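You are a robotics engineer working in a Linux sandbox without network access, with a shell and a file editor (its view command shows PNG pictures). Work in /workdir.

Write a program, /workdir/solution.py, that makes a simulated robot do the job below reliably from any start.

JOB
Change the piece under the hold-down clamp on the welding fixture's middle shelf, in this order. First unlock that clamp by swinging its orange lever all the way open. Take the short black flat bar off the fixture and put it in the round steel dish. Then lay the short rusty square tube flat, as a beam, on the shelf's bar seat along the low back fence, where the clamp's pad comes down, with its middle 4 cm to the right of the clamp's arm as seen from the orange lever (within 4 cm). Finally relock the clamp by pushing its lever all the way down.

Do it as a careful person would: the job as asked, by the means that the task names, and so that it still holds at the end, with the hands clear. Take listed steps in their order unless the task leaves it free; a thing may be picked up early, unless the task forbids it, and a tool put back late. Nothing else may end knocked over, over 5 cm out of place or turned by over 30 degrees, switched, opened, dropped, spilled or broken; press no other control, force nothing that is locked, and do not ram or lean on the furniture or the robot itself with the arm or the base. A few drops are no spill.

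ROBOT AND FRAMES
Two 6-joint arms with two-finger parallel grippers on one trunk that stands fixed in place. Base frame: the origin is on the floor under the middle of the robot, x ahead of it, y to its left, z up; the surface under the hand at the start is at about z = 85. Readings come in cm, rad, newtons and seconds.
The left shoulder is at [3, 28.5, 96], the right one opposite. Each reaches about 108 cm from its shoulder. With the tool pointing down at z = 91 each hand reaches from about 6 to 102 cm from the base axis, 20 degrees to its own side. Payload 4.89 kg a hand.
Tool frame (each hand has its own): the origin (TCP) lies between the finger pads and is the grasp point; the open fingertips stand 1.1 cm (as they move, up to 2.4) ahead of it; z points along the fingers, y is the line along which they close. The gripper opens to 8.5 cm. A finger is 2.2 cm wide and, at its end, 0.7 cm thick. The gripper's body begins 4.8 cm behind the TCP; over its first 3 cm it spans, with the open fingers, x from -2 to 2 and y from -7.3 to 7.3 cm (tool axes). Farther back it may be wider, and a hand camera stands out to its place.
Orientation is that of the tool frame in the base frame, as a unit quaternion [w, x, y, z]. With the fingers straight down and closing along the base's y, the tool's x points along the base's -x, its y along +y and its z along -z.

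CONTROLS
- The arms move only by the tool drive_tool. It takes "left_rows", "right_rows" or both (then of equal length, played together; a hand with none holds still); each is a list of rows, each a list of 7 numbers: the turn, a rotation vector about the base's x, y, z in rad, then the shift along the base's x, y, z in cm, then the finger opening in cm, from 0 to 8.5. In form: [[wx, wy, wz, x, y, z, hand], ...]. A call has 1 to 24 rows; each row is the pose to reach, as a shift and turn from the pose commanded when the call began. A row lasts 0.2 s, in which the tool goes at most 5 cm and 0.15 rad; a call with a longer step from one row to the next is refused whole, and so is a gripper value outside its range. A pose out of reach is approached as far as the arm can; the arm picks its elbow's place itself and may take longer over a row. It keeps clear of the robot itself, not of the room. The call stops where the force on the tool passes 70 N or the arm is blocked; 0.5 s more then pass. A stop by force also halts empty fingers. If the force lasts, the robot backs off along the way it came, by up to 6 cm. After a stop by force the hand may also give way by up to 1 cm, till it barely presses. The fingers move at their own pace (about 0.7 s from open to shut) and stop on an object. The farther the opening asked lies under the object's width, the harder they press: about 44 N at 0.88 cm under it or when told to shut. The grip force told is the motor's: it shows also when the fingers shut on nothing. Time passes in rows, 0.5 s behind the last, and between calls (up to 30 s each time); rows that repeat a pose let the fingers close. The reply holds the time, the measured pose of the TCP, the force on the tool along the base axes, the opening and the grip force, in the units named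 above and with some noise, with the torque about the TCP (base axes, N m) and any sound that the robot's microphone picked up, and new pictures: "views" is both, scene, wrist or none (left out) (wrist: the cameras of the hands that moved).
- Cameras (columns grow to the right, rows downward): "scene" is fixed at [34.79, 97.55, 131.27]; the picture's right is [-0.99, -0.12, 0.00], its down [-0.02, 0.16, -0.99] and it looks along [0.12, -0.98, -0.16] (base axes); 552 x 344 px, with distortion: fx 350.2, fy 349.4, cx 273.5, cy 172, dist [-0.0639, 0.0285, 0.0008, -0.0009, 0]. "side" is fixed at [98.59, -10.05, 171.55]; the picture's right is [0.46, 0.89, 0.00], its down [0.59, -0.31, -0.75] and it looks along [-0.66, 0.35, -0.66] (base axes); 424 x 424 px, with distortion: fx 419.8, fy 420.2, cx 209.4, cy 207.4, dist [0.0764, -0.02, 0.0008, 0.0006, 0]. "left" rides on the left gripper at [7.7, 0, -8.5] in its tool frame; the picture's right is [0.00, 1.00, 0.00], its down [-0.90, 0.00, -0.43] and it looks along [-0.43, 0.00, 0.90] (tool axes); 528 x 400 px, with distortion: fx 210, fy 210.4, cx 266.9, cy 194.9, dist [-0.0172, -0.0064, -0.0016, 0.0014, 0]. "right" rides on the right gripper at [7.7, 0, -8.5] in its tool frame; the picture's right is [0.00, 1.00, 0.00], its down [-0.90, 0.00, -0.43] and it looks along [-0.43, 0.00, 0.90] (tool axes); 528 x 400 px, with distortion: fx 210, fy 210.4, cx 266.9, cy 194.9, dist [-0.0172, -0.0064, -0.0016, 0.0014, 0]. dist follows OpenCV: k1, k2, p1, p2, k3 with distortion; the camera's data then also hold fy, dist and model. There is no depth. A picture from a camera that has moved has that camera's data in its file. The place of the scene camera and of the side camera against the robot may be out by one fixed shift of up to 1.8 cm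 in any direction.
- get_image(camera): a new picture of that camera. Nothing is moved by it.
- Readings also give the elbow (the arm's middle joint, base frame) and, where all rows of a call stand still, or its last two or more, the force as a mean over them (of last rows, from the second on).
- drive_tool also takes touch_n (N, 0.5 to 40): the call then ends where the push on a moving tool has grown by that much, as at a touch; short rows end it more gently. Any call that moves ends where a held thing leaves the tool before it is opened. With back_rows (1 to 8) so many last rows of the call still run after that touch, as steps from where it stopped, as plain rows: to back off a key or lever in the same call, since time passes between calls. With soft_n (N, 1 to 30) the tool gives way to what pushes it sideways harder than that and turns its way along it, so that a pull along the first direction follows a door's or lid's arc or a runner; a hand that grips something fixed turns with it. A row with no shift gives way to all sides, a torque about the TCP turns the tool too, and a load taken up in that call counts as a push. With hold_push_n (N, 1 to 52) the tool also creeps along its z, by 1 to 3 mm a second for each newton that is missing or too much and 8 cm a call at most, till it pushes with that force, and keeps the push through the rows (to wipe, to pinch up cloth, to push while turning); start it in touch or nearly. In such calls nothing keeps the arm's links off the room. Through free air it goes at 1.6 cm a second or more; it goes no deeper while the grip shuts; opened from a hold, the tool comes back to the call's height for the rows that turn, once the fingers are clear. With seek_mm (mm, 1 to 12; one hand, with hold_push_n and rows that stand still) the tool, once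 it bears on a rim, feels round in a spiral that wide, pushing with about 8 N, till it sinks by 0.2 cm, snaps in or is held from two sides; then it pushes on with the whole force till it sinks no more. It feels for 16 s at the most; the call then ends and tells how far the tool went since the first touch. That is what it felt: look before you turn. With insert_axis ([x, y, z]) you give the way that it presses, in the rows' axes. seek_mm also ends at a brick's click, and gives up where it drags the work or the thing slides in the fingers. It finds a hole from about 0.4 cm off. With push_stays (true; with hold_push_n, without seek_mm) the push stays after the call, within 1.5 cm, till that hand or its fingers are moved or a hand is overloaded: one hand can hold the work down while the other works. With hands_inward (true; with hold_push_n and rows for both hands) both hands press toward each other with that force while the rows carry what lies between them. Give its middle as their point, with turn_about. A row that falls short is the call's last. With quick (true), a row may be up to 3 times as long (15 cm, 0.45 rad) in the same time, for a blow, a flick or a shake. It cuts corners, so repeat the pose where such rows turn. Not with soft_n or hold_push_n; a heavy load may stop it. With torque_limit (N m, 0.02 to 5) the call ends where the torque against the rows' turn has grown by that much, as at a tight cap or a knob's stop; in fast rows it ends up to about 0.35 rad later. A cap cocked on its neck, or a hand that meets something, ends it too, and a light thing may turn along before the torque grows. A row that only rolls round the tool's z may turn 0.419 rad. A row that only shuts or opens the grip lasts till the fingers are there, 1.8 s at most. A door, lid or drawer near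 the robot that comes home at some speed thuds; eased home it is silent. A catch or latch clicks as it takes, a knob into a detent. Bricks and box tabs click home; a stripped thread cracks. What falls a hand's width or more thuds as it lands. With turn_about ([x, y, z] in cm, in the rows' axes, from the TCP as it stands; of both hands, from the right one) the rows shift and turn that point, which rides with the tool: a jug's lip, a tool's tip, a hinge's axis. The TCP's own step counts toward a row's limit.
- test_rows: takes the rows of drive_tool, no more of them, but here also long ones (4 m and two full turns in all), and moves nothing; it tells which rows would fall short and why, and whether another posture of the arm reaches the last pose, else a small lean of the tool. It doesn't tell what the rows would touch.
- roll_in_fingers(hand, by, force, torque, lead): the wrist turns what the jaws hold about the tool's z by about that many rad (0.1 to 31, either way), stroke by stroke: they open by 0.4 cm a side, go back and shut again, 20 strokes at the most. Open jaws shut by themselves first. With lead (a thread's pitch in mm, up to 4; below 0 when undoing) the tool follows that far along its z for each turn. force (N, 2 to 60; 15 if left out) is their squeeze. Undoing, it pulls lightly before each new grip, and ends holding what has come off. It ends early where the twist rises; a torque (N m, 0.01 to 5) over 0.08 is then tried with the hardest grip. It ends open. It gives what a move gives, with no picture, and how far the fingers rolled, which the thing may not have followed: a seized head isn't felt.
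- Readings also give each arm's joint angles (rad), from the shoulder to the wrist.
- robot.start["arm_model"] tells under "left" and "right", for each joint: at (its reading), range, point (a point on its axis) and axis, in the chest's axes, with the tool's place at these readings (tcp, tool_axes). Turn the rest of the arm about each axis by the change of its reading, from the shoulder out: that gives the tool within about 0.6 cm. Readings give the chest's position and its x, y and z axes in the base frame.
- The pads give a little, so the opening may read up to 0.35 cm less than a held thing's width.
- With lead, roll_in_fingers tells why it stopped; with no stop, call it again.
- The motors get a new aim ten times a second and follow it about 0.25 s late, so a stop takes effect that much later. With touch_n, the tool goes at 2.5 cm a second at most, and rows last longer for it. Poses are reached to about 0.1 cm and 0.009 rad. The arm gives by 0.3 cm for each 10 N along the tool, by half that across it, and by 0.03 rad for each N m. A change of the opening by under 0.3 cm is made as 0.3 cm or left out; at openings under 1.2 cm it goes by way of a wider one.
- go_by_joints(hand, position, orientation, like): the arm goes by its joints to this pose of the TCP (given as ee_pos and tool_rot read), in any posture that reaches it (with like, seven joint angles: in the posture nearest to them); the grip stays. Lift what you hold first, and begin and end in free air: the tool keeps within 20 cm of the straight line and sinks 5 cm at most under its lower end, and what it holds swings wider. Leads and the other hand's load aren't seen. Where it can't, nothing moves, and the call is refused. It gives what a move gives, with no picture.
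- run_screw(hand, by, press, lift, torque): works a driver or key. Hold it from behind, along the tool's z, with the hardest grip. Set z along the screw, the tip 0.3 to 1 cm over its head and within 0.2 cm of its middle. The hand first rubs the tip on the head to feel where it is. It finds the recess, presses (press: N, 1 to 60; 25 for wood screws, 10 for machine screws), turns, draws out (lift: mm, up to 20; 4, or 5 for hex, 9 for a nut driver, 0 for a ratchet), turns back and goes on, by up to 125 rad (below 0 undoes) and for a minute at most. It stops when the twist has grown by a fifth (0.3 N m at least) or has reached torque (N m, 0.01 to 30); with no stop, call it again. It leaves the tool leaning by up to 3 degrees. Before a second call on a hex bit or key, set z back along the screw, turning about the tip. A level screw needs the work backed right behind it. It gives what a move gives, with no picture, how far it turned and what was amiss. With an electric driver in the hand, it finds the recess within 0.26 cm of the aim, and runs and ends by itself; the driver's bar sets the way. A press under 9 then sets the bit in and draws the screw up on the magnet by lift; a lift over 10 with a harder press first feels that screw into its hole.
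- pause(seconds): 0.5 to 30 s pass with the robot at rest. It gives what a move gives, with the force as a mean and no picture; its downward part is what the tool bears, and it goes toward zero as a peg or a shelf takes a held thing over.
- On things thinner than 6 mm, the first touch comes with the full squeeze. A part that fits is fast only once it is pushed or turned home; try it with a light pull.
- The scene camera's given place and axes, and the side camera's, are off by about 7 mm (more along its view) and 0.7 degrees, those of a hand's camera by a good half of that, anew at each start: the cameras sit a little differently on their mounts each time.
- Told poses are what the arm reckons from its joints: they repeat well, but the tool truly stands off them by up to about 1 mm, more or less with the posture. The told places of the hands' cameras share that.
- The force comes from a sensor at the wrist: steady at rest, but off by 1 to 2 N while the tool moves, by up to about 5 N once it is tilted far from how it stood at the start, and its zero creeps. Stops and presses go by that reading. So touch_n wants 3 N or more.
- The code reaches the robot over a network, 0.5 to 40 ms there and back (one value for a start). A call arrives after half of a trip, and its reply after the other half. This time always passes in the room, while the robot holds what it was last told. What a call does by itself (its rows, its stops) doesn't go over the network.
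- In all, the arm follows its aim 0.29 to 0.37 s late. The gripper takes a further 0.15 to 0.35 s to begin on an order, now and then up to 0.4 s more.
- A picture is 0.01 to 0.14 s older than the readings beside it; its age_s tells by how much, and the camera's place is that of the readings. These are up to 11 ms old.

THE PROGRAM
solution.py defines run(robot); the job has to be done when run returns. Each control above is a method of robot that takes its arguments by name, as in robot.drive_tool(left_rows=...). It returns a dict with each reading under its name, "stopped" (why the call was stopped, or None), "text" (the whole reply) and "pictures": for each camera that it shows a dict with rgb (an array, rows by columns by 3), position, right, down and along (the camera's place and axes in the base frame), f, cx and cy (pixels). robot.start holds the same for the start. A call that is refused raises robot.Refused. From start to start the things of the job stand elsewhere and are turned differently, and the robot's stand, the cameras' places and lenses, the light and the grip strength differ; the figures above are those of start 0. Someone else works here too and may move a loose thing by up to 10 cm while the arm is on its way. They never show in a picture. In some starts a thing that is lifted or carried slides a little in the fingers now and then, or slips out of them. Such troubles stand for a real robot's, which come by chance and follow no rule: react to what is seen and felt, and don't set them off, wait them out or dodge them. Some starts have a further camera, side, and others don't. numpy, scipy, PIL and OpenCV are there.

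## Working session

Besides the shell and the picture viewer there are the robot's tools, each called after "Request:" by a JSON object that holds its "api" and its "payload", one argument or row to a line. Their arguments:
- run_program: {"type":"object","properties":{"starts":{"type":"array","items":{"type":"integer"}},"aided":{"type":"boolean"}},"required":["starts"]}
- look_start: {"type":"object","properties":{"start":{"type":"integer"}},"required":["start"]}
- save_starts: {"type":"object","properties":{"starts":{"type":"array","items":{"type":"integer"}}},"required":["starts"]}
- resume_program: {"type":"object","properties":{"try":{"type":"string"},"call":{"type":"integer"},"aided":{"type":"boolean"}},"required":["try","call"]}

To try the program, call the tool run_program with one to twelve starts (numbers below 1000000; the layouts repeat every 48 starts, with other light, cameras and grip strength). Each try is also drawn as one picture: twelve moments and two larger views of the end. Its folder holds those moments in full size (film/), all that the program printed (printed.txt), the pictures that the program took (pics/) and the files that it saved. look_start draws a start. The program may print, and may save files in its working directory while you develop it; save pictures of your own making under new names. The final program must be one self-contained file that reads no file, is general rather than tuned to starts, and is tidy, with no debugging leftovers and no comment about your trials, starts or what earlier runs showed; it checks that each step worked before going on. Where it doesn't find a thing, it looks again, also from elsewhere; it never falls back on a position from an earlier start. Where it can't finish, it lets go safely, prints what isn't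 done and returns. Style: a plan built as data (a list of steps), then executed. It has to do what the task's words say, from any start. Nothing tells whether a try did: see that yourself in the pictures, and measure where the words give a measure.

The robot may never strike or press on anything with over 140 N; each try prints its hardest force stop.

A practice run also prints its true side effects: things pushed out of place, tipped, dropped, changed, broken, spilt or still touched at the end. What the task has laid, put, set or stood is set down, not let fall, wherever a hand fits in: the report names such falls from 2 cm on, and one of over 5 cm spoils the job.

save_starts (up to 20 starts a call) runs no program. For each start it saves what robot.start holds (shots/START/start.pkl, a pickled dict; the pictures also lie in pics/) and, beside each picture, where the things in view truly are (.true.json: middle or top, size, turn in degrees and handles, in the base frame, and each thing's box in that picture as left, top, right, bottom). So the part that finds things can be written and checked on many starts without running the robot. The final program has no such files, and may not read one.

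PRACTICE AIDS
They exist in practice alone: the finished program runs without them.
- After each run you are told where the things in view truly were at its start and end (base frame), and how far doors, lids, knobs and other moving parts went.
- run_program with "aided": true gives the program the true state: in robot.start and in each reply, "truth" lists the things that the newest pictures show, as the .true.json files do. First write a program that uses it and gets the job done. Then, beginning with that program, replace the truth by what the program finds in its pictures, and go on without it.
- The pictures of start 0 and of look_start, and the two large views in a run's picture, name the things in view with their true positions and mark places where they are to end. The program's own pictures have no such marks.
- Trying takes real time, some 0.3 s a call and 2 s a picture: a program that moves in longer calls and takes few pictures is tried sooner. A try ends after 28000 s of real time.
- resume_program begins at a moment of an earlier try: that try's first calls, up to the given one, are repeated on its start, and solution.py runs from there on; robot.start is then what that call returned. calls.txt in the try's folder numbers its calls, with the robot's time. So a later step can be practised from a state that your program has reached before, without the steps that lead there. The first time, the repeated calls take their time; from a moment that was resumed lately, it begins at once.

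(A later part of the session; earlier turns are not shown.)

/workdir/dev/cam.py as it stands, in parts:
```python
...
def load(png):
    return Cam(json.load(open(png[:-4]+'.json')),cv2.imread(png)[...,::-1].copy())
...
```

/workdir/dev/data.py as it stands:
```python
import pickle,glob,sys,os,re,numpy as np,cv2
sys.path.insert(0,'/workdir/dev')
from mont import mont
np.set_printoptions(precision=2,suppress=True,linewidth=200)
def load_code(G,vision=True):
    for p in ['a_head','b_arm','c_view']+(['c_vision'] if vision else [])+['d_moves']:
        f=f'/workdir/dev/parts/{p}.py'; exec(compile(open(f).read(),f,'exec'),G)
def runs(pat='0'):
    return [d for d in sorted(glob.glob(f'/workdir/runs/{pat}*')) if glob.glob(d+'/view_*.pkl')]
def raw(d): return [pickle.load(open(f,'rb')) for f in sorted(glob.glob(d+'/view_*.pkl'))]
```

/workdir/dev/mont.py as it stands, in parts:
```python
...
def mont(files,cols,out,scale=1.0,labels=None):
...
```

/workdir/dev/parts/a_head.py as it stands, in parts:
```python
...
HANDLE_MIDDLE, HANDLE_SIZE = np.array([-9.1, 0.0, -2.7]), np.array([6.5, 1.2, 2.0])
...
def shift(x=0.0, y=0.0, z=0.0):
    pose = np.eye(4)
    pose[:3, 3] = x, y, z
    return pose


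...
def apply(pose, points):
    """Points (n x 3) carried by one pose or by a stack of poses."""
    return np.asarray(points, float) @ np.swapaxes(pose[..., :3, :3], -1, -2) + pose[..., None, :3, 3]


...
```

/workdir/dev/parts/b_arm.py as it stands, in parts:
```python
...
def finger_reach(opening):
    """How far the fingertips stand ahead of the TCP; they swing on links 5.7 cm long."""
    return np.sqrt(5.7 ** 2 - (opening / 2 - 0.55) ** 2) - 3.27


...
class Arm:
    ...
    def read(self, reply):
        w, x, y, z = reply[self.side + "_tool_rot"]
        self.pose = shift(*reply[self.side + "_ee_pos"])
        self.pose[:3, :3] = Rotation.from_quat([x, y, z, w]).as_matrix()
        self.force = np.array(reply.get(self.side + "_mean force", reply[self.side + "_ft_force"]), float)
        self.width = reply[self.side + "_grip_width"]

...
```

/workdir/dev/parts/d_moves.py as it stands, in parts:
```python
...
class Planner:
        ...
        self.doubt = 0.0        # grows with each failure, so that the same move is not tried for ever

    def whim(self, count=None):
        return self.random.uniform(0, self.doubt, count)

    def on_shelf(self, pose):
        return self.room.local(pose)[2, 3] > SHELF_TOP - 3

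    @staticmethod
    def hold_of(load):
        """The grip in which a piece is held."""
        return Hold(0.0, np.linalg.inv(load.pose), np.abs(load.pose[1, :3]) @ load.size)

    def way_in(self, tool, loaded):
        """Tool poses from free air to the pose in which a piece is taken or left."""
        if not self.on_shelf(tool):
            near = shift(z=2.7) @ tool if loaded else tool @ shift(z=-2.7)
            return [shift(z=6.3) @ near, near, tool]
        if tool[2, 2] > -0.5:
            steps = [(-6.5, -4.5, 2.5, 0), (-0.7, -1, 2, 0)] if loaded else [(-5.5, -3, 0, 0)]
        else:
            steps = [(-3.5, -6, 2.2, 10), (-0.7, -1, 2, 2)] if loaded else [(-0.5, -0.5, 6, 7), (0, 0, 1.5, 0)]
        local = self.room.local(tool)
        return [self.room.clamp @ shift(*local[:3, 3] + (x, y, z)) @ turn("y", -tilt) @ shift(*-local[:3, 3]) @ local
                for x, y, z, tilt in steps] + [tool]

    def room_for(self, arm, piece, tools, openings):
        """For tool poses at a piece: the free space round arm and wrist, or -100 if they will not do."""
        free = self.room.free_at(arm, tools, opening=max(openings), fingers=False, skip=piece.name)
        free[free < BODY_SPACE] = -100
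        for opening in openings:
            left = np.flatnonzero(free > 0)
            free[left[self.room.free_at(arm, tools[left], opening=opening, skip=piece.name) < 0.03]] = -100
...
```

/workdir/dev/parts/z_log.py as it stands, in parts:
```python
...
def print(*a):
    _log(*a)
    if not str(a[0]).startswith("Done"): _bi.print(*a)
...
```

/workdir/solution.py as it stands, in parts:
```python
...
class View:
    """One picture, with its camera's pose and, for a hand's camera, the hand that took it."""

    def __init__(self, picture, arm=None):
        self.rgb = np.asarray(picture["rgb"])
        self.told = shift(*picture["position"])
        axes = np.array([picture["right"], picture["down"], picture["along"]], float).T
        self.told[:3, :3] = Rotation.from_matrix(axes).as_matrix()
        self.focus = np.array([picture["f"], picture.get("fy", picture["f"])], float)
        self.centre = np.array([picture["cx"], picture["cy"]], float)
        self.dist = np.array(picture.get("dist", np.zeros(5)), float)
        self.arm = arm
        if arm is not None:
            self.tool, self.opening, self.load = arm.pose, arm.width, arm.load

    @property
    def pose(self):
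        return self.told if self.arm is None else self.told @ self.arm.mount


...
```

```bash
cd /workdir; cat dev/parts/f_job.py; cat dev/mont.py; ls runs; cat /tmp/m_any.txt | tail -60; ps aux | grep mock | head
```

```text
# ------------------------------------------------------------------ the job

class Cell:
    """The robot at the fixture, and what it can do there."""

    def __init__(self, robot):
        self.room = Room([Arm(robot, "left"), Arm(robot, "right")])
        self.eyes, self.planner = Eyes(robot, self.room), Planner(self.room)

    # ---- the lever

    def lever_grip(self, angle, tilt):
        return (self.room.clamp @ turn("y", angle) @ shift(-10.5, 0, HANDLE_MIDDLE[2])
                @ turn("y", -tilt) @ DOWN @ shift(z=-0.3))

    def choose_lever_grip(self):
        """The arm, and the hand's tilt against the lever, that leave most room all through the swing."""
        options = []
        for (extra, arm), tilt in itertools.product(enumerate(self.room.arms), range(48, 91, 6)):
            ends = [self.lever_grip(angle, tilt) @ shift(z=-7) for angle in (LEVER_SHUT, LEVER_OPEN)]
            arc = [self.lever_grip(angle, tilt) for angle in np.linspace(LEVER_SHUT - 5, LEVER_OPEN + 5, 9)]
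            free = self.room.free_along(arm, ends[:1] + arc + ends[1:], opening=4.0, boxes=FIXTURE_BOXES)
            if free > BODY_SPACE:
                options.append((10 * extra + 0.05 * abs(tilt - 60) - min(free, 2.0), tilt, arm))
        if not options:
            raise Trouble("the lever is out of reach")
        _, tilt, arm = min(options, key=lambda option: option[0])
        return arm, tilt

    def swing_lever(self, goal):
        """Grips the orange handle and takes it round its pivot until it bears on its stop."""
        room = self.room
        start, (arm, tilt) = room.lever, self.choose_lever_grip()
        onward = 1 if goal == LEVER_OPEN else -1

        def arc(first, last):
            return lambda shares: np.array([self.lever_grip(first + share * (last - first), tilt)
                                            for share in shares])

        arm.opening = 4.0
        room.travel(arm, self.lever_grip(start, tilt) @ shift(z=-7))
        room.lever = None
        try:
            if arm.feel(self.lever_grip(start, tilt)):
                raise Trouble("the hand touched something on its way to the lever")
            arm.set_fingers(0.0)
            if abs(arm.width - HANDLE_SIZE[1]) > 0.5:
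                raise Trouble("the fingers did not close on the lever")
            near = goal - 4 * onward
            if (near - start) * onward > 0 and arm.feel_along(arc(start, near), 40.0, 0.5):
                raise Trouble("the lever is too stiff to go on")
            arm.feel_along(arc(near, goal + 6 * onward), 12.0, 0.1)
        finally:
            arm.set_fingers(4.0)
            arm.feel(arm.aim @ shift(z=-7), 15.0)

    def lever_is(self, goal):
        return (self.eyes.lever_angle() if self.room.lever is None else self.room.lever) == goal

    # ---- the pieces

    def take(self, piece, move):
        """Closes the fingers on a piece; returns the piece as last seen."""
        room, arm, hold = self.room, move.arm, move.hold
        way = self.planner.way_in(piece.pose @ hold.grip, loaded=False)
        arm.opening = hold.width + TAKING_GAP
        room.travel(arm, way[0])
        if way[0][2, 2] < -0.5:
            seen = self.eyes.note(piece, find_piece([arm.look()], piece, room, piece))
            if seen is None or gap(seen.pose, piece.pose)[0] > 1.0 or gap(seen.pose, piece.pose)[1] > 8:
                raise Trouble(f"the {piece.name} is not where it was")
            piece, way = seen, self.planner.way_in(seen.pose @ hold.grip, loaded=False)
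            arm.glide(way[0])
        try:
            if any(arm.feel(pose) for pose in way[1:]):
                raise Trouble(f"the hand touched something on its way to the {piece.name}")
            arm.set_fingers(0.0)
            if not hold.width - 0.45 < arm.width < hold.width + 0.3:
                raise Trouble(f"the fingers did not close squarely on the {piece.name}")
        except Trouble:
            self.let_go(arm, hold.width + TAKING_GAP, way[-1])
            raise
        return piece

    def let_go(self, arm, opening, tool):
        """Opens the fingers and draws the empty hand out from its place at a piece."""
        arm.load = None
        arm.set_fingers(opening)
        for pose in self.planner.way_in(tool, loaded=False)[-2::-1]:
            arm.feel(pose, 15.0)

    def push(self, piece, push):
        """Pushes a piece along the shelf with the shut fingers."""
        arm, (above, behind, pushed, backed_off, clear) = push
        arm.opening = 0.0
        self.room.travel(arm, above)
        if arm.feel(behind):
            arm.feel(above, 15.0)
            raise Trouble(f"the hand touched something on its way to the {piece.name}")
        arm.feel(pushed, 15.0, 0.3)
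        self.eyes.note(piece, piece._replace(pose=shift(*(arm.pose - behind)[:3, 3] * (
            1 - PUSH_RUN_UP / max(gap(arm.pose, behind)[0], PUSH_RUN_UP))) @ piece.pose))
        short = shift(*(arm.pose - pushed)[:3, 3])
        for pose in (backed_off, clear):
            arm.feel(short @ pose, 15.0)

    def lift(self, piece, move):
        arm = move.arm
        piece = self.take(piece, move)
        self.eyes.note(piece, None)
        arm.load = piece._replace(pose=np.linalg.inv(move.hold.grip))
        self.draw_out(arm, piece.pose @ move.hold.grip)

    def draw_out(self, arm, tool):
        for pose in self.planner.way_in(tool, loaded=True)[-2::-1]:
            if arm.feel(pose, 25.0):
                raise Trouble(f"the {arm.load.name} caught on something or slipped")

    def set_down(self, move):
        """Carries the piece in the hand to its spot and lowers it until it is borne."""
        room, planner, arm, spot = self.room, self.planner, move.arm, move.spot
        name = arm.load.name
        room.travel(arm, planner.way_in(spot @ np.linalg.inv(arm.load.pose), loaded=True)[0])
        view = arm.look()
        arm.load = fit_held(view, arm.load)
        if not planner.on_shelf(spot):
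            before, room.dish = room.dish, find_dish([view], room) if self.in_dish(spot) else room.dish
            if room.dish is None or gap(before, room.dish)[0] > 1.0:
                raise Trouble("the dish is not where it was")
            spot = room.dish @ relative(before, spot)
        tool = spot @ np.linalg.inv(arm.load.pose)
        way = planner.way_in(tool, loaded=True)
        arm.glide(way[0])
        aside = room.clamp[:3, 0] * (-0.6 if planner.on_shelf(spot) else 0.0)
        try:
            if any(arm.feel(pose) for pose in way[1:-1]):
                raise Trouble(f"the {name} touched something on its way down")
            if not any(arm.feel(shift(*aside + (0, 0, z)) @ tool, 5.0, 0.12) for z in (0.5, -2.2)):
                raise Trouble(f"nothing bears the {name} where it should lie")
            if arm.pose[2, 3] > tool[2, 3] + 1.2:
                raise Trouble(f"the {name} came to bear too high up")
            if planner.on_shelf(spot):
                arm.glide(shift(z=0.15) @ arm.aim)
                arm.feel(shift(*-1.7 * aside) @ arm.aim, 5.0, 0.1)
                arm.glide(shift(*0.15 * aside - (0, 0, 0.1)) @ arm.aim)
        except Trouble:
            if self.still_holds(arm):
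                self.draw_out(arm, tool)
            raise
        self.eyes.note(arm.load, arm.load._replace(pose=arm.pose @ arm.load.pose))
        self.let_go(arm, move.hold.width + LEAVING_GAP, arm.aim)

    def still_holds(self, arm):
        if arm.load is not None:
            arm.play([arm.aim] * 3)
            if arm.width < self.planner.hold_of(arm.load).width - 0.6:
                print(f"The {arm.load.name} slipped out of the {arm.side} hand.")
                arm.load = None
        return arm.load is not None

    def bring(self, piece, spots_for, push_for):
        """Makes the next move that takes a piece toward its goal: a push, or a carry."""
        planner = self.planner
        for arm in self.room.arms:
            if self.still_holds(arm):
                held, hold = arm.load._replace(pose=arm.pose @ arm.load.pose), planner.hold_of(arm.load)
                move = (planner.best_spot(arm, held, hold, spots_for(held), arm.pose)
                        or planner.best_spot(arm, held, hold, planner.table_spots(held), arm.pose))
                if move is None:
                    raise Trouble(f"there is no place to set the {held.name} down")
                return self.set_down(move)
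        piece = self.room.pieces[piece.name]
        spots = spots_for(piece)
        move = planner.best_move(piece, spots)
        distance = push_for(piece, move) if planner.on_shelf(piece.pose) else 0.0
        push = abs(distance) > 0.5 and planner.best_push(piece, np.clip(distance, -6, 6))
        if push:
            return self.push(piece, push)
        move = move or planner.best_relay(piece, spots)
        if move is None:
            raise Trouble(f"no hand can take the {piece.name} where it lies")
        self.lift(piece, move)
        return self.set_down(move)

    def holding(self):
        return any([self.still_holds(arm) for arm in self.room.arms])

    # ---- the bar

    def in_dish(self, pose):
        offset = pose[:3, 3] - self.room.dish[:3, 3]
        return np.hypot(*offset[:2]) < 2.5 and offset[2] < DISH_HEIGHT - 1

    def bring_bar(self):
        if self.room.dish is None:
            self.eyes.locate_dish()

        def over_the_edge(bar, move):
            """A bar that no hand can get at is pushed until its end stands out over the shelf."""
            return 0.0 if move else min(SHELF_RIGHT + 1.8 - self.room.local(bar.pose)[1, 3], 0.0)

        self.bring(BAR, self.planner.dish_spots, over_the_edge)

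    def bar_in_dish(self):
        if self.holding():
            return False
        bar = self.eyes.locate(BAR)
        return self.room.dish is not None and self.in_dish(bar.pose)

    # ---- the tube

    def seat_error(self, tube):
        """How far the tube is from its place along the fence; None unless it lies flat along it."""
        error = relative(self.planner.seat(TUBE), tube.pose)
        return error[0, 3] if max(np.abs(error[1:3, 3])) < 0.6 and abs(error[0, 0]) > np.cos(np.radians(5)) else None

    def bring_tube(self):
        def along_the_fence(tube, move):
            error = self.seat_error(tube)
            if error is not None:
                return -error
            return 0.0 if move else min(SHELF_RIGHT + 1.8 - self.room.local(tube.pose)[1, 3], 0.0)

        self.bring(TUBE, self.planner.seat_spots, along_the_fence)

    def tube_seated(self):
        error = None if self.holding() else self.seat_error(self.eyes.locate(TUBE))
        return error is not None and abs(error) < 0.9

    # ---- the end

    def withdraw(self):
        for arm in self.room.arms:
            self.room.travel(arm, arm.home)

    def withdrawn(self):
        return all(gap(arm.pose, arm.home)[0] < 2 for arm in self.room.arms)

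    def give_up(self):
        """Sets down whatever is held and takes the hands away, as far as that can be done."""
        for arm in self.room.arms:
            for _ in range(3):
                try:
                    if self.still_holds(arm):
                        self.bring(arm.load, self.planner.table_spots, None)
                    self.room.travel(arm, arm.home)
                    break
                except Trouble as trouble:
                    print(f"While withdrawing: {trouble}.")


Step = namedtuple("Step", "what act done tries")

PLAN = [
    Step("find the fixture", lambda cell: cell.eyes.find_fixture(), lambda cell: cell.eyes.measured, 3),
    Step("unlock the middle clamp", lambda cell: cell.swing_lever(LEVER_OPEN),
         lambda cell: cell.lever_is(LEVER_OPEN), 4),
    Step("put the flat bar in the dish", Cell.bring_bar, Cell.bar_in_dish, 14),
    Step("lay the tube on the bar seat", Cell.bring_tube, Cell.tube_seated, 14),
    Step("relock the middle clamp", lambda cell: cell.swing_lever(LEVER_SHUT),
         lambda cell: cell.lever_is(LEVER_SHUT), 4),
    Step("take the hands away", Cell.withdraw, Cell.withdrawn, 2),
]


def carry_out(cell, step):
    """Checks whether the step is done, and acts while it is not and tries are left."""
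    cell.planner.doubt = 0.0
    for left in range(step.tries, -1, -1):
        try:
            if step.done(cell):
                return True
            if left:
                step.act(cell)
        except Trouble as trouble:
            print(f"Trying to {step.what}: {trouble}.")
            cell.planner.doubt += 0.4
    return False


def run(robot):
    cell = Cell(robot)
    for index, step in enumerate(PLAN):
        if not carry_out(cell, step):
            cell.give_up()
            print("Not done: " + "; ".join(left.what for left in PLAN[index:]) + ".")
            return
        print(f"Done: {step.what}.")
import cv2,numpy as np,sys
def mont(files,cols,out,scale=1.0,labels=None):
    ims=[cv2.imread(f) if isinstance(f,str) else f for f in files]
    h=max(i.shape[0] for i in ims);w=max(i.shape[1] for i in ims)
    rows=(len(ims)+cols-1)//cols
    M=np.zeros((rows*h,cols*w,3),np.uint8)
    for k,i in enumerate(ims):
        i=i.copy()
        if labels: cv2.putText(i,str(labels[k]),(4,16),cv2.FONT_HERSHEY_SIMPLEX,0.55,(0,255,255),1,cv2.LINE_AA)
        M[(k//cols)*h:(k//cols)*h+i.shape[0],(k%cols)*w:(k%cols)*w+i.shape[1]]=i
    if scale!=1: M=cv2.resize(M,None,fx=scale,fy=scale,interpolation=cv2.INTER_AREA if scale<1 else cv2.INTER_CUBIC)
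    cv2.imwrite(out,M)
if __name__=='__main__':
    cam=sys.argv[1]; ss=[int(x) for x in sys.argv[3:]]
    mont([f'/workdir/shots/{s}/pics/000_{cam}.png' for s in ss],3,sys.argv[2],1.0,ss)
004_start0
005_start0
006_start3
007_start3
008_start0
008_start3
009_start0
010_start0
010_start3
011_start13
011_start3
011_start32
011_start47
012_start11
012_start13
012_start29
012_start3
012_start47
012_start5
013_start3
014_start13
014_start18
014_start3
014_start5
ok   0 2 px55,19 dish ['dish->[-15. -23.]'] ['1x the dish is not where it was.'] clock 203.0999999999975 calls 100 cpu 7.9
ok   1 2 px55,14 slip flat bar ['slip [-21. -22. -32.]'] ['1x the left arm was held up: left the tool.', '1x The flat bar slipped out of the left hand.'] clock 181.29999999999856 calls 96 cpu 9.5
agent     3581  0.0  0.0   4320  2660 ?        S    12:17   0:00 grep mock
```

```bash
cd /workdir; cat > dev/show.py <<'E'
import sys; sys.path.insert(0,'/workdir/dev')
from data import *
d=sys.argv[1]; V=raw(d)
sel=[int(x) for x in sys.argv[2:]] or range(len(V))
ims=[np.ascontiguousarray(V[i]['pic']['rgb'][...,::-1]) for i in sel]
mont(ims,3,'/workdir/dev/m1.png',1.0,[f"{i}:{V[i]['call']} {V[i]['side']}" for i in sel])
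print(len(V))
E
python dev/show.py runs/014_start5 0 1 2 3 4 5 6 7 8 9 10 11; for d in runs/0*; do echo $d $(ls $d/view_* 2>/dev/null | wc -l); done; ls shots | wc -l; ls shots/0 shots/0/pics; python - <<'E'
import sys; sys.path.insert(0,'/workdir/dev')
from data import *
V=raw('/workdir/runs/014_start5'); v=V[3]
print({k:(x if k!='rgb' else x.shape) for k,x in v['pic'].items()})
for k,t in v['truth'].items(): print(k,t)
E
```

```text
18
runs/004_start0 0
runs/005_start0 0
runs/006_start3 0
runs/007_start3 0
runs/008_start0 26
runs/008_start3 10
runs/009_start0 0
runs/010_start0 15
runs/010_start3 47
runs/011_start13 9
runs/011_start3 8
runs/011_start32 18
runs/011_start47 11
runs/012_start11 17
runs/012_start13 29
runs/012_start29 23
runs/012_start3 32
runs/012_start47 29
runs/012_start5 23
runs/013_start3 0
runs/014_start13 18
runs/014_start18 19
runs/014_start3 19
runs/014_start5 18
54
shots/0:
pics
start.pkl

shots/0/pics:
000_left.json
000_left.png
000_left.true.json
000_right.json
000_right.png
000_right.true.json
000_scene.json
000_scene.png
000_scene.true.json
000_side.json
000_side.png
000_side.true.json
{'position': array([ 47.02,  -0.17, 125.45]), 'right': array([0.01, 1.  , 0.  ]), 'down': array([ 0.9 , -0.01,  0.43]), 'along': array([ 0.43, -0.  , -0.9 ]), 'f': 210.0, 'cx': 266.9, 'cy': 194.9, 'fy': 210.4, 'dist': array([-0.02, -0.01, -0.  ,  0.  ,  0.  ]), 'model': 'radial', 'age_s': 0.031, 'rgb': (400, 528, 3)}
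middle clamp lever {'name': 'middle clamp lever', 'centre': [67.8, 13.8, 116.8], 'handles': [[65.4, 13.8, 116.4]], 'moves': 'turns', 'axis': [0.0, 1.0, 0.0], 'pivot': [74.9, 13.8, 119.1], 'now': -0.0, 'shut_open': [0.0, 58.0]}
flat bar {'name': 'flat bar', 'centre': [84.0, 10.0, 112.9], 'size': [12.0, 3.2, 1.2], 'yaw': -90.0, 'tilt': 0, 'foot_top_z': [112.3, 113.5]}
steel parts dish {'name': 'steel parts dish', 'centre': [58.5, -32.0, 87.1], 'size': [15.0, 14.6, 4.2], 'yaw': -109.0, 'tilt': 0, 'foot_top_z': [85.0, 89.2]}
rusty tube end {'name': 'rusty tube end', 'centre': [58.1, 19.5, 86.3], 'size': [12.0, 2.5, 2.5], 'yaw': 162.0, 'tilt': 0, 'foot_top_z': [85.0, 87.5]}
crossbar seat {'name': 'crossbar seat', 'top': [85.4, 15.1, 112.3], 'size': [50.4, 2.8], 'yaw': -90.0}
middle clamp bar {'name': 'middle clamp bar', 'centre': [81.4, 13.8, 118.2], 'moves': 'turns', 'axis': [0.0, -1.0, 0.0], 'pivot': [76.8, 13.8, 117.7], 'now': -0.0, 'shut_open': [-1.0, 82.0]}
foot plate {'name': 'foot plate', 'centre': [85.9, -12.6, 104.8], 'size': [10.0, 10.0, 0.6], 'yaw': -90.0, 'tilt': 0, 'foot_top_z': [104.5, 105.1]}
welding fixture {'name': 'welding fixture', 'centre': [83.7, 14.8, 115.6], 'size': [95.0, 28.7, 61.3], 'yaw': -90.0, 'tilt': 0, 'foot_top_z': [85.0, 146.3]}
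right clamp bar {'name': 'right clamp bar', 'centre': [81.3, -16.0, 138.7], 'moves': 'turns', 'axis': [0.0, 0.0, 1.0], 'pivot': [81.9, -20.5, 138.7], 'now': 0.0, 'shut_open': [-1.0, 82.0]}
knurled table bolt {'name': 'knurled table bolt', 'centre': [87.5, 2.5, 86.2], 'size': [2.5, 2.5, 4.4], 'yaw': -90.0, 'tilt': 0, 'foot_top_z': [84.0, 88.4]}
right push clamp lever {'name': 'right push clamp lever', 'centre': [84.7, -23.6, 133.5], 'handles': [[84.5, -24.4, 133.5]], 'moves': 'turns', 'axis': [0.0, 0.0, -1.0], 'pivot': [85.6, -19.9, 133.5], 'now': 0.0, 'shut_open': [0.0, 98.0]}
```

View /workdir/dev/m1.png

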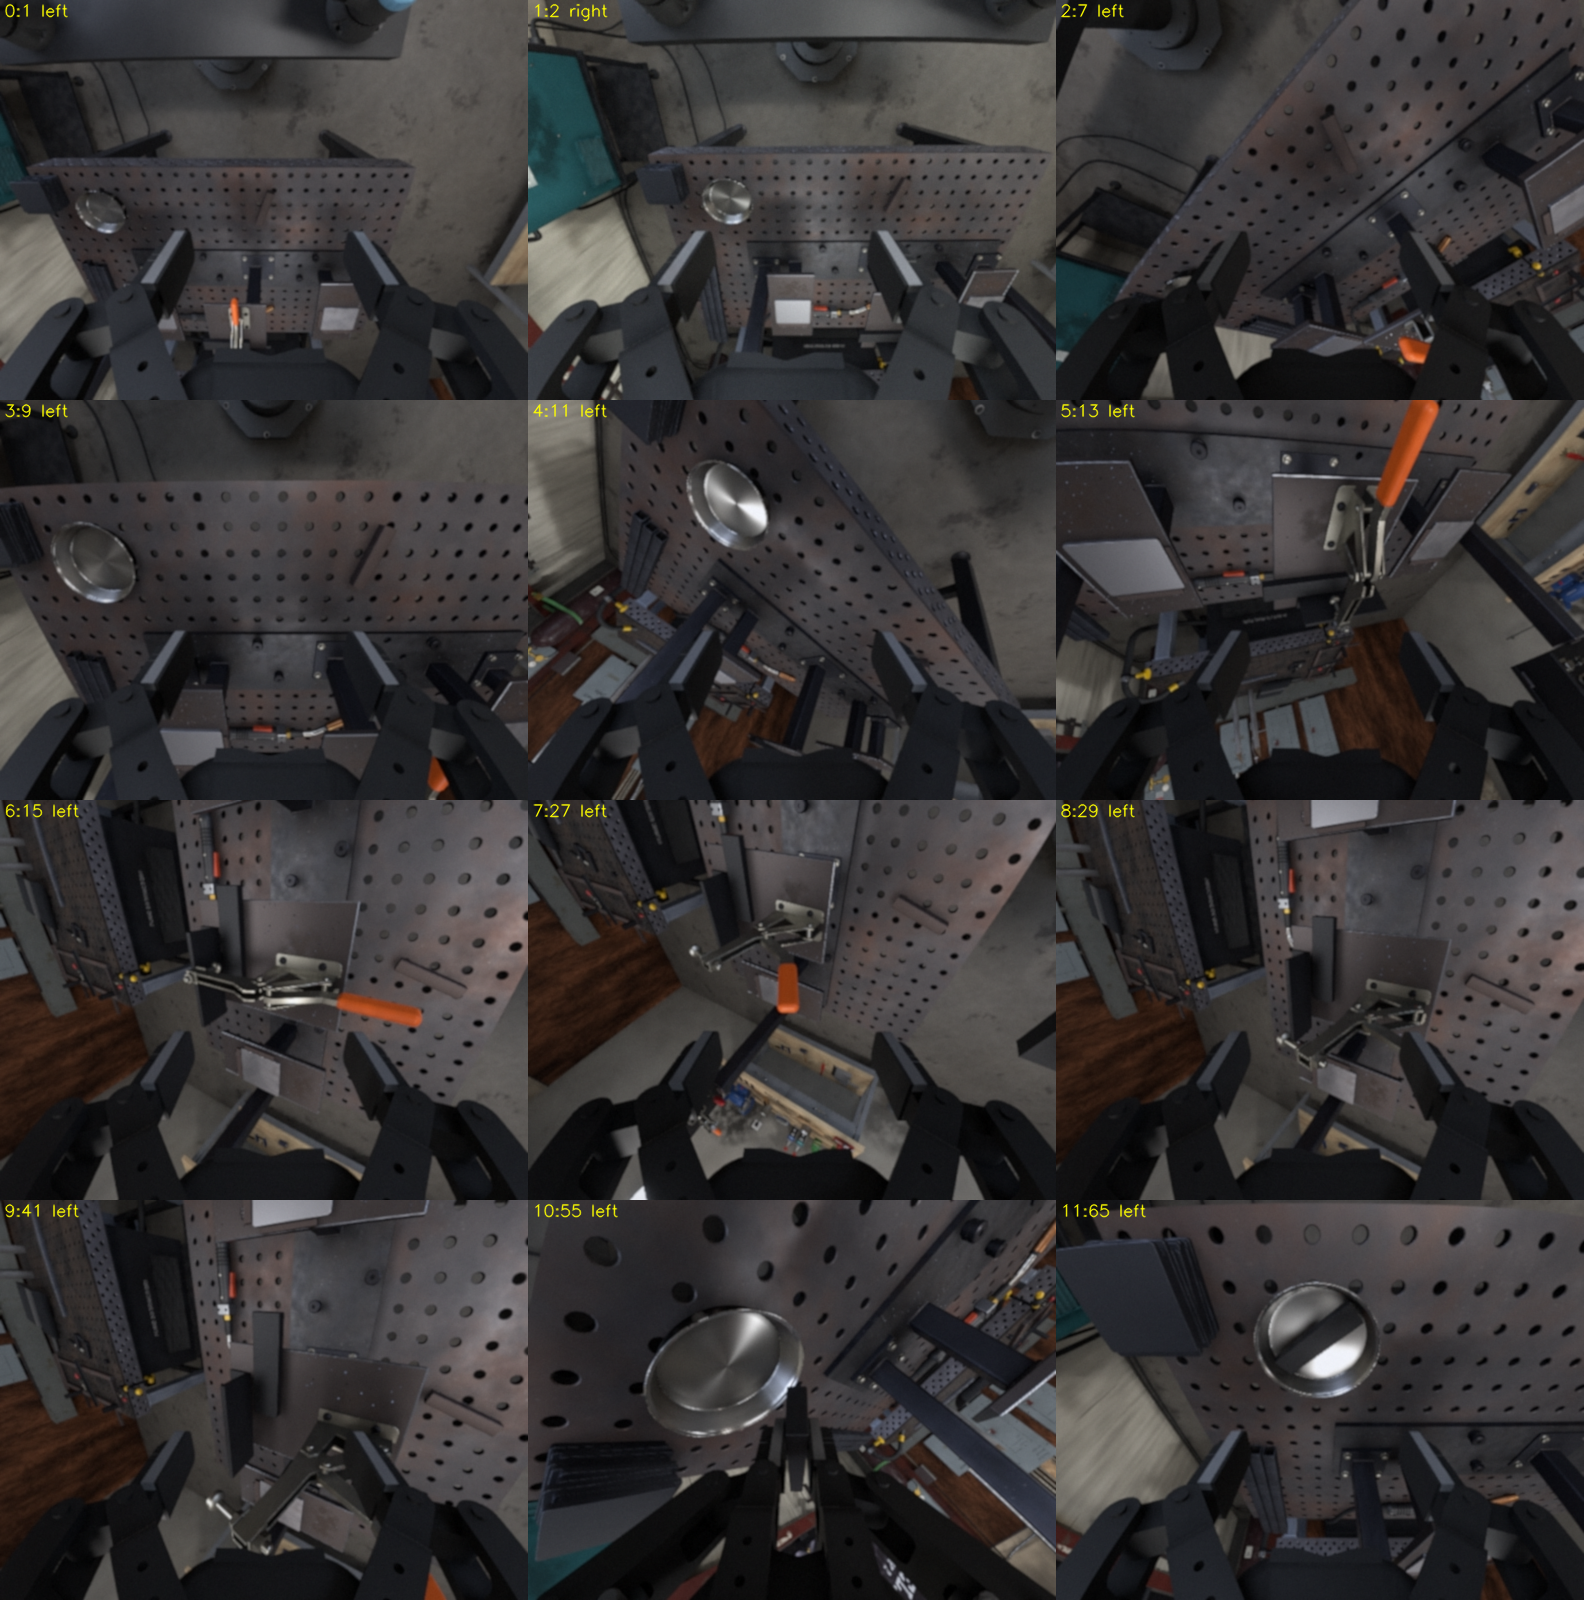

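```bash
cd /workdir; cat > dev/parts/c_view.py <<'E'


# ------------------------------------------------------------------ pictures

def finger_hulls(opening):
    """Corner points (tool frame) of convex shapes that cover what the hand's camera sees of the hand."""
    half, tip = opening / 2, finger_reach(opening)
    pad = [(1.25, half - 0.1, tip + 0.1), (1.25, half + 0.85, tip + 0.1), (1.25, half - 0.1, tip - 4.0),
           (1.25, half + 1.3, tip - 4.0)]
    links = [(1.5, half - 0.1, tip - 3.5), (1.5, half + 2.0, tip - 3.5), (2.1, half + 1.5, tip - 4.4),
             (1.5, half + 4.4, tip - 5.0), (1.5, half + 4.4, -8.5), (2.1, 0.5, -6.2), (2.1, 0.5, -8.5)]
    body = [(3.0, 0.0, -5.6), (3.0, 2.0, -5.6), (3.8, 3.0, -8.5), (3.8, 0.0, -8.5)]
    return [np.array([(x * ahead, y * side, z) for x, y, z in shape for ahead in (-1, 1)])
            for shape in (pad, links, body) for side in (-1, 1)]


class View:
    """One picture, with its camera's pose and, for a hand's camera, the hand that took it."""

    def __init__(self, picture, arm=None):
        self.rgb = np.asarray(picture["rgb"], np.float32)
        self.told = shift(*picture["position"])
        axes = np.array([picture["right"], picture["down"], picture["along"]], float).T
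        self.told[:3, :3] = Rotation.from_matrix(axes).as_matrix()
        self.focus = np.array([picture["f"], picture.get("fy", picture["f"])], float)
        self.centre = np.array([picture["cx"], picture["cy"]], float)
        self.dist = np.array(picture.get("dist", np.zeros(5)), float)
        self.arm = arm
        self.shade = cv2.GaussianBlur(np.log(self.rgb + 20), (0, 0), 0.7)     # differences in it are contrasts
        self.slopes = np.dstack([np.gradient(self.shade, axis=axis) for axis in (1, 0)])
        self.clear = np.pad(np.ones(np.subtract(self.rgb.shape[:2], 4), np.float32), 2)
        if arm is not None:
            self.tool = arm.pose
            for hull in finger_hulls(arm.width):
                self.clear[ndimage.binary_dilation(self.outline(apply(self.tool, hull)), iterations=2)] = 0

    @property
    def pose(self):
        return self.told if self.arm is None else self.told @ self.arm.mount

    def project(self, points):
        """The pixels (column, row) at which points appear."""
        pose = self.pose
        local = (np.asarray(points, float) - pose[:3, 3]) @ pose[:3, :3]
        depth = np.maximum(local[..., 2], 0.05)
        x, y = local[..., 0] / depth, local[..., 1] / depth
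        k1, k2, p1, p2, k3 = self.dist
        square = np.minimum(x * x + y * y, 3.0)
        gain = 1 + square * (k1 + square * (k2 + square * k3)) + 2 * (p1 * y + p2 * x).clip(-0.01, 0.01)
        return np.stack([x * gain + p2 * square, y * gain + p1 * square], axis=-1) * self.focus + self.centre

    def on_level(self, pixels, height):
        """The points at that height which the pixels show."""
        pose = self.pose
        flat = cv2.undistortPoints(((pixels - self.centre) / self.focus).reshape(-1, 1, 2), np.eye(3), self.dist)
        rays = np.column_stack([flat[:, 0], np.ones(len(flat))]) @ pose[:3, :3].T
        return pose[:3, 3] + rays * (height - pose[2, 3]) / rays[:, 2:]

    def outline(self, points):
        """The mask of the pixels that a convex body with these corners covers."""
        pixels = self.project(points).clip(-2000, 2000).astype(np.float32)
        hull = np.round(16 * cv2.convexHull(pixels)).astype(np.int32)
        return cv2.fillConvexPoly(np.zeros(self.rgb.shape[:2], np.uint8), hull, 1, shift=4).astype(bool)
E
cat >> dev/data.py <<'E'
class FakeArm:
    def __init__(s,side): s.side=side; s.mount=np.eye(4)
def views(G,d):
    arms={k:FakeArm(k) for k in ('left','right')}; out=[]
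    for r in raw(d):
        a=arms[r['side']]; a.pose=r['tool']; a.width=r['opening']; a.load=r['load'] and G['Piece'](*r['load'])
        v=G['View'](r['pic'],a); v.r=r; v.truth=r['truth']; v.load=a.load; v.opening=a.width; out.append(v)
    return out
def bgr(v,gain=1.0): return np.ascontiguousarray((255*(v.rgb/255)**(1/gain))[...,::-1].astype(np.uint8))
E
cat > dev/t1.py <<'E'
import sys; sys.path.insert(0,'/workdir/dev')
from data import *
load_code(globals(),False)
ims=[];L=[]
V=views(globals(),'runs/014_start5')+views(globals(),'runs/012_start47')
seen=set()
for v in V:
    k=round(v.opening)
    if k in seen: continue
    seen.add(k); im=bgr(v,1.8)
    c,_=cv2.findContours((v.clear>0).astype(np.uint8),cv2.RETR_LIST,cv2.CHAIN_APPROX_NONE); cv2.drawContours(im,c,-1,(0,255,0),1)
    ims.append(im); L.append(v.opening)
mont(ims,3,'dev/m1.png',1,L)
E
python dev/t1.py
```

```text
(no output)
```

View /workdir/dev/m1.png

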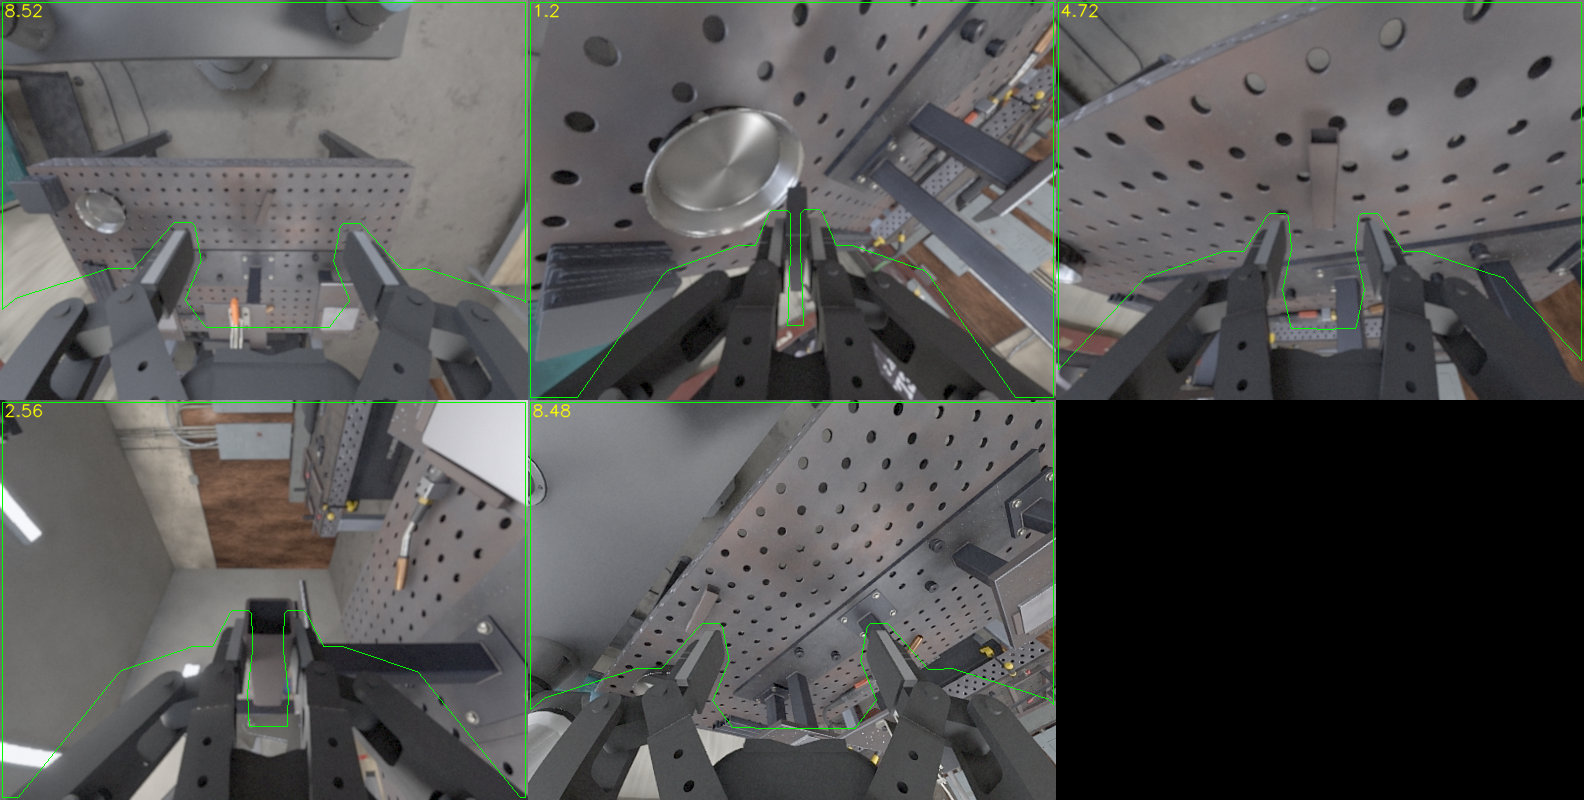

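```bash
cd /workdir; python - <<'E'
p='dev/parts/c_view.py'; s=open(p).read()
a=s.index("    pad = [(1.25"); b=s.index("    return [np.array([(x * ahead")
s=s[:a]+'''    pad = [(1.1, half, tip), (1.1, half + 0.8, tip), (1.1, half, tip - 4.0), (1.1, half + 1.2, tip - 4.0)]
    links = [(1.4, half, tip - 3.7), (1.4, half + 2.0, tip - 3.7), (2.0, half + 1.4, tip - 4.6),
             (1.4, half + 4.0, tip - 5.4), (1.4, half + 4.0, -8.5), (2.0, 0.5, -6.4), (2.0, 0.5, -8.5)]
    body = [(3.0, 0.0, -6.0), (3.0, 2.0, -6.0), (3.8, 3.0, -8.5), (3.8, 0.0, -8.5)]
'''+s[b:]
s+='''
    @staticmethod
    def sample(image, pixels):
        """An image's values at pixels (rows x columns x 2); zero outside the picture."""
        return cv2.remap(image, pixels.astype(np.float32), None, cv2.INTER_LINEAR)

    def plan(self, frame, xs, ys):
        """The picture's shade on a grid in a frame's xy plane, and where that can be seen."""
        pixels = self.project(apply(frame, np.stack(np.meshgrid(xs, ys, [0.0], indexing="ij"), axis=-1)[:, :, 0]))
        return self.sample(self.shade, pixels), self.sample(self.clear, pixels)

    def orange(self):
        """For each pixel, from 0 to 1, how much it has of a lever handle's colour."""
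        red, green, blue = np.moveaxis(self.rgb, -1, 0)
        strength = np.clip(((red - blue) / (red + blue + 20) - 0.3) / 0.15, 0, 1)
        return strength * (red > 1.45 * green) * (green > blue) * (red > 50) * self.clear
'''
open(p,'w').write(s)
E
cat > dev/t2.py <<'E'
import sys,json; sys.path.insert(0,'/workdir/dev')
from data import *
load_code(globals(),False)
# colours of the handle over starts and cameras
rows=[]
for s in list(range(52))+[96,97]:
    st=pickle.load(open(f'shots/{s}/start.pkl','rb'))
    out=[]
    for cam,p in st['pictures'].items():
        T=json.load(open(f'shots/{s}/pics/000_{cam}.true.json'))
        T=T if isinstance(T,list) else T.get('things',T)
        t=[t for t in T if t['name']=='middle clamp lever']
        if not t: out.append(cam+' --'); continue
        v=View(p); px=v.project(np.array(t[0]['pivot'])+HANDLE_MIDDLE); c,r=np.round(px).astype(int)
        w=v.rgb[max(r-9,0):r+10,max(c-9,0):c+10].reshape(-1,3)
        if not len(w): out.append(cam+' out'); continue
        k=np.argsort(w[:,0]-w[:,2])[-8:]; out.append(f"{cam} {w[k].mean(0).round().astype(int)}")
    if s%3==0: print(s,' '.join(out))
E
python dev/t2.py
```

```text
0 scene [130  61  34] right [222 103  54] left [231 121  78] side [163  74  40]
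3 scene [174  78  36] right [240 115  50] left [218 106  56] side [212 107  57]
6 scene [208  88  37] right [48 46 46] left [249 131  69] side [217 108  59]
9 scene [178  85  44] right [250 117  57] left [82 41 22] side [246 119  69]
12 scene [134  54  21] right [247 129  77] left [240 122  66] side [237 116  62]
15 scene [120  54  22] right [250 131  73] left [222 114  62] side [194 104  69]
18 scene [192  96  54] right [227 118  69] left [249 129  73] side [218 110  62]
21 scene [139  62  31] right [250 120  48] left [228 116  63] side [209 107  68]
24 scene [156  65  28] right [244 104  44] left [222 100  49] side [218 106  60]
27 scene [186  92  51] right [246 123  62] left [236 120  60] side [227 115  70]
30 scene [114  51  31] right [234 116  56] left [244 116  44] side [234 126  74]
33 scene [167  81  46] right [213 105  53] left [230 115  60] side [214 104  61]
36 scene [157  67  32] right [254 123  68] left [223 110  66] side [193  95  59]
39 scene [210 112  72] right [253 121  56] left [217 108  53] side [234 119  73]
42 scene [176  82  43] right [193  90  41] left [213  99  51] side [184  91  52]
45 scene [135  60  25] right [244 114  50] left [250 124  51] side [219 111  65]
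48 scene [163  81  52] right [204  98  48] left [241 114  52] side [214 103  61]
51 scene [188  89  44] right [96 72 65] left [228 122  70] side [196  94  50]
96 scene [120  50  22] right [247 115  55] left [251 125  64] side [223 101  56]
```

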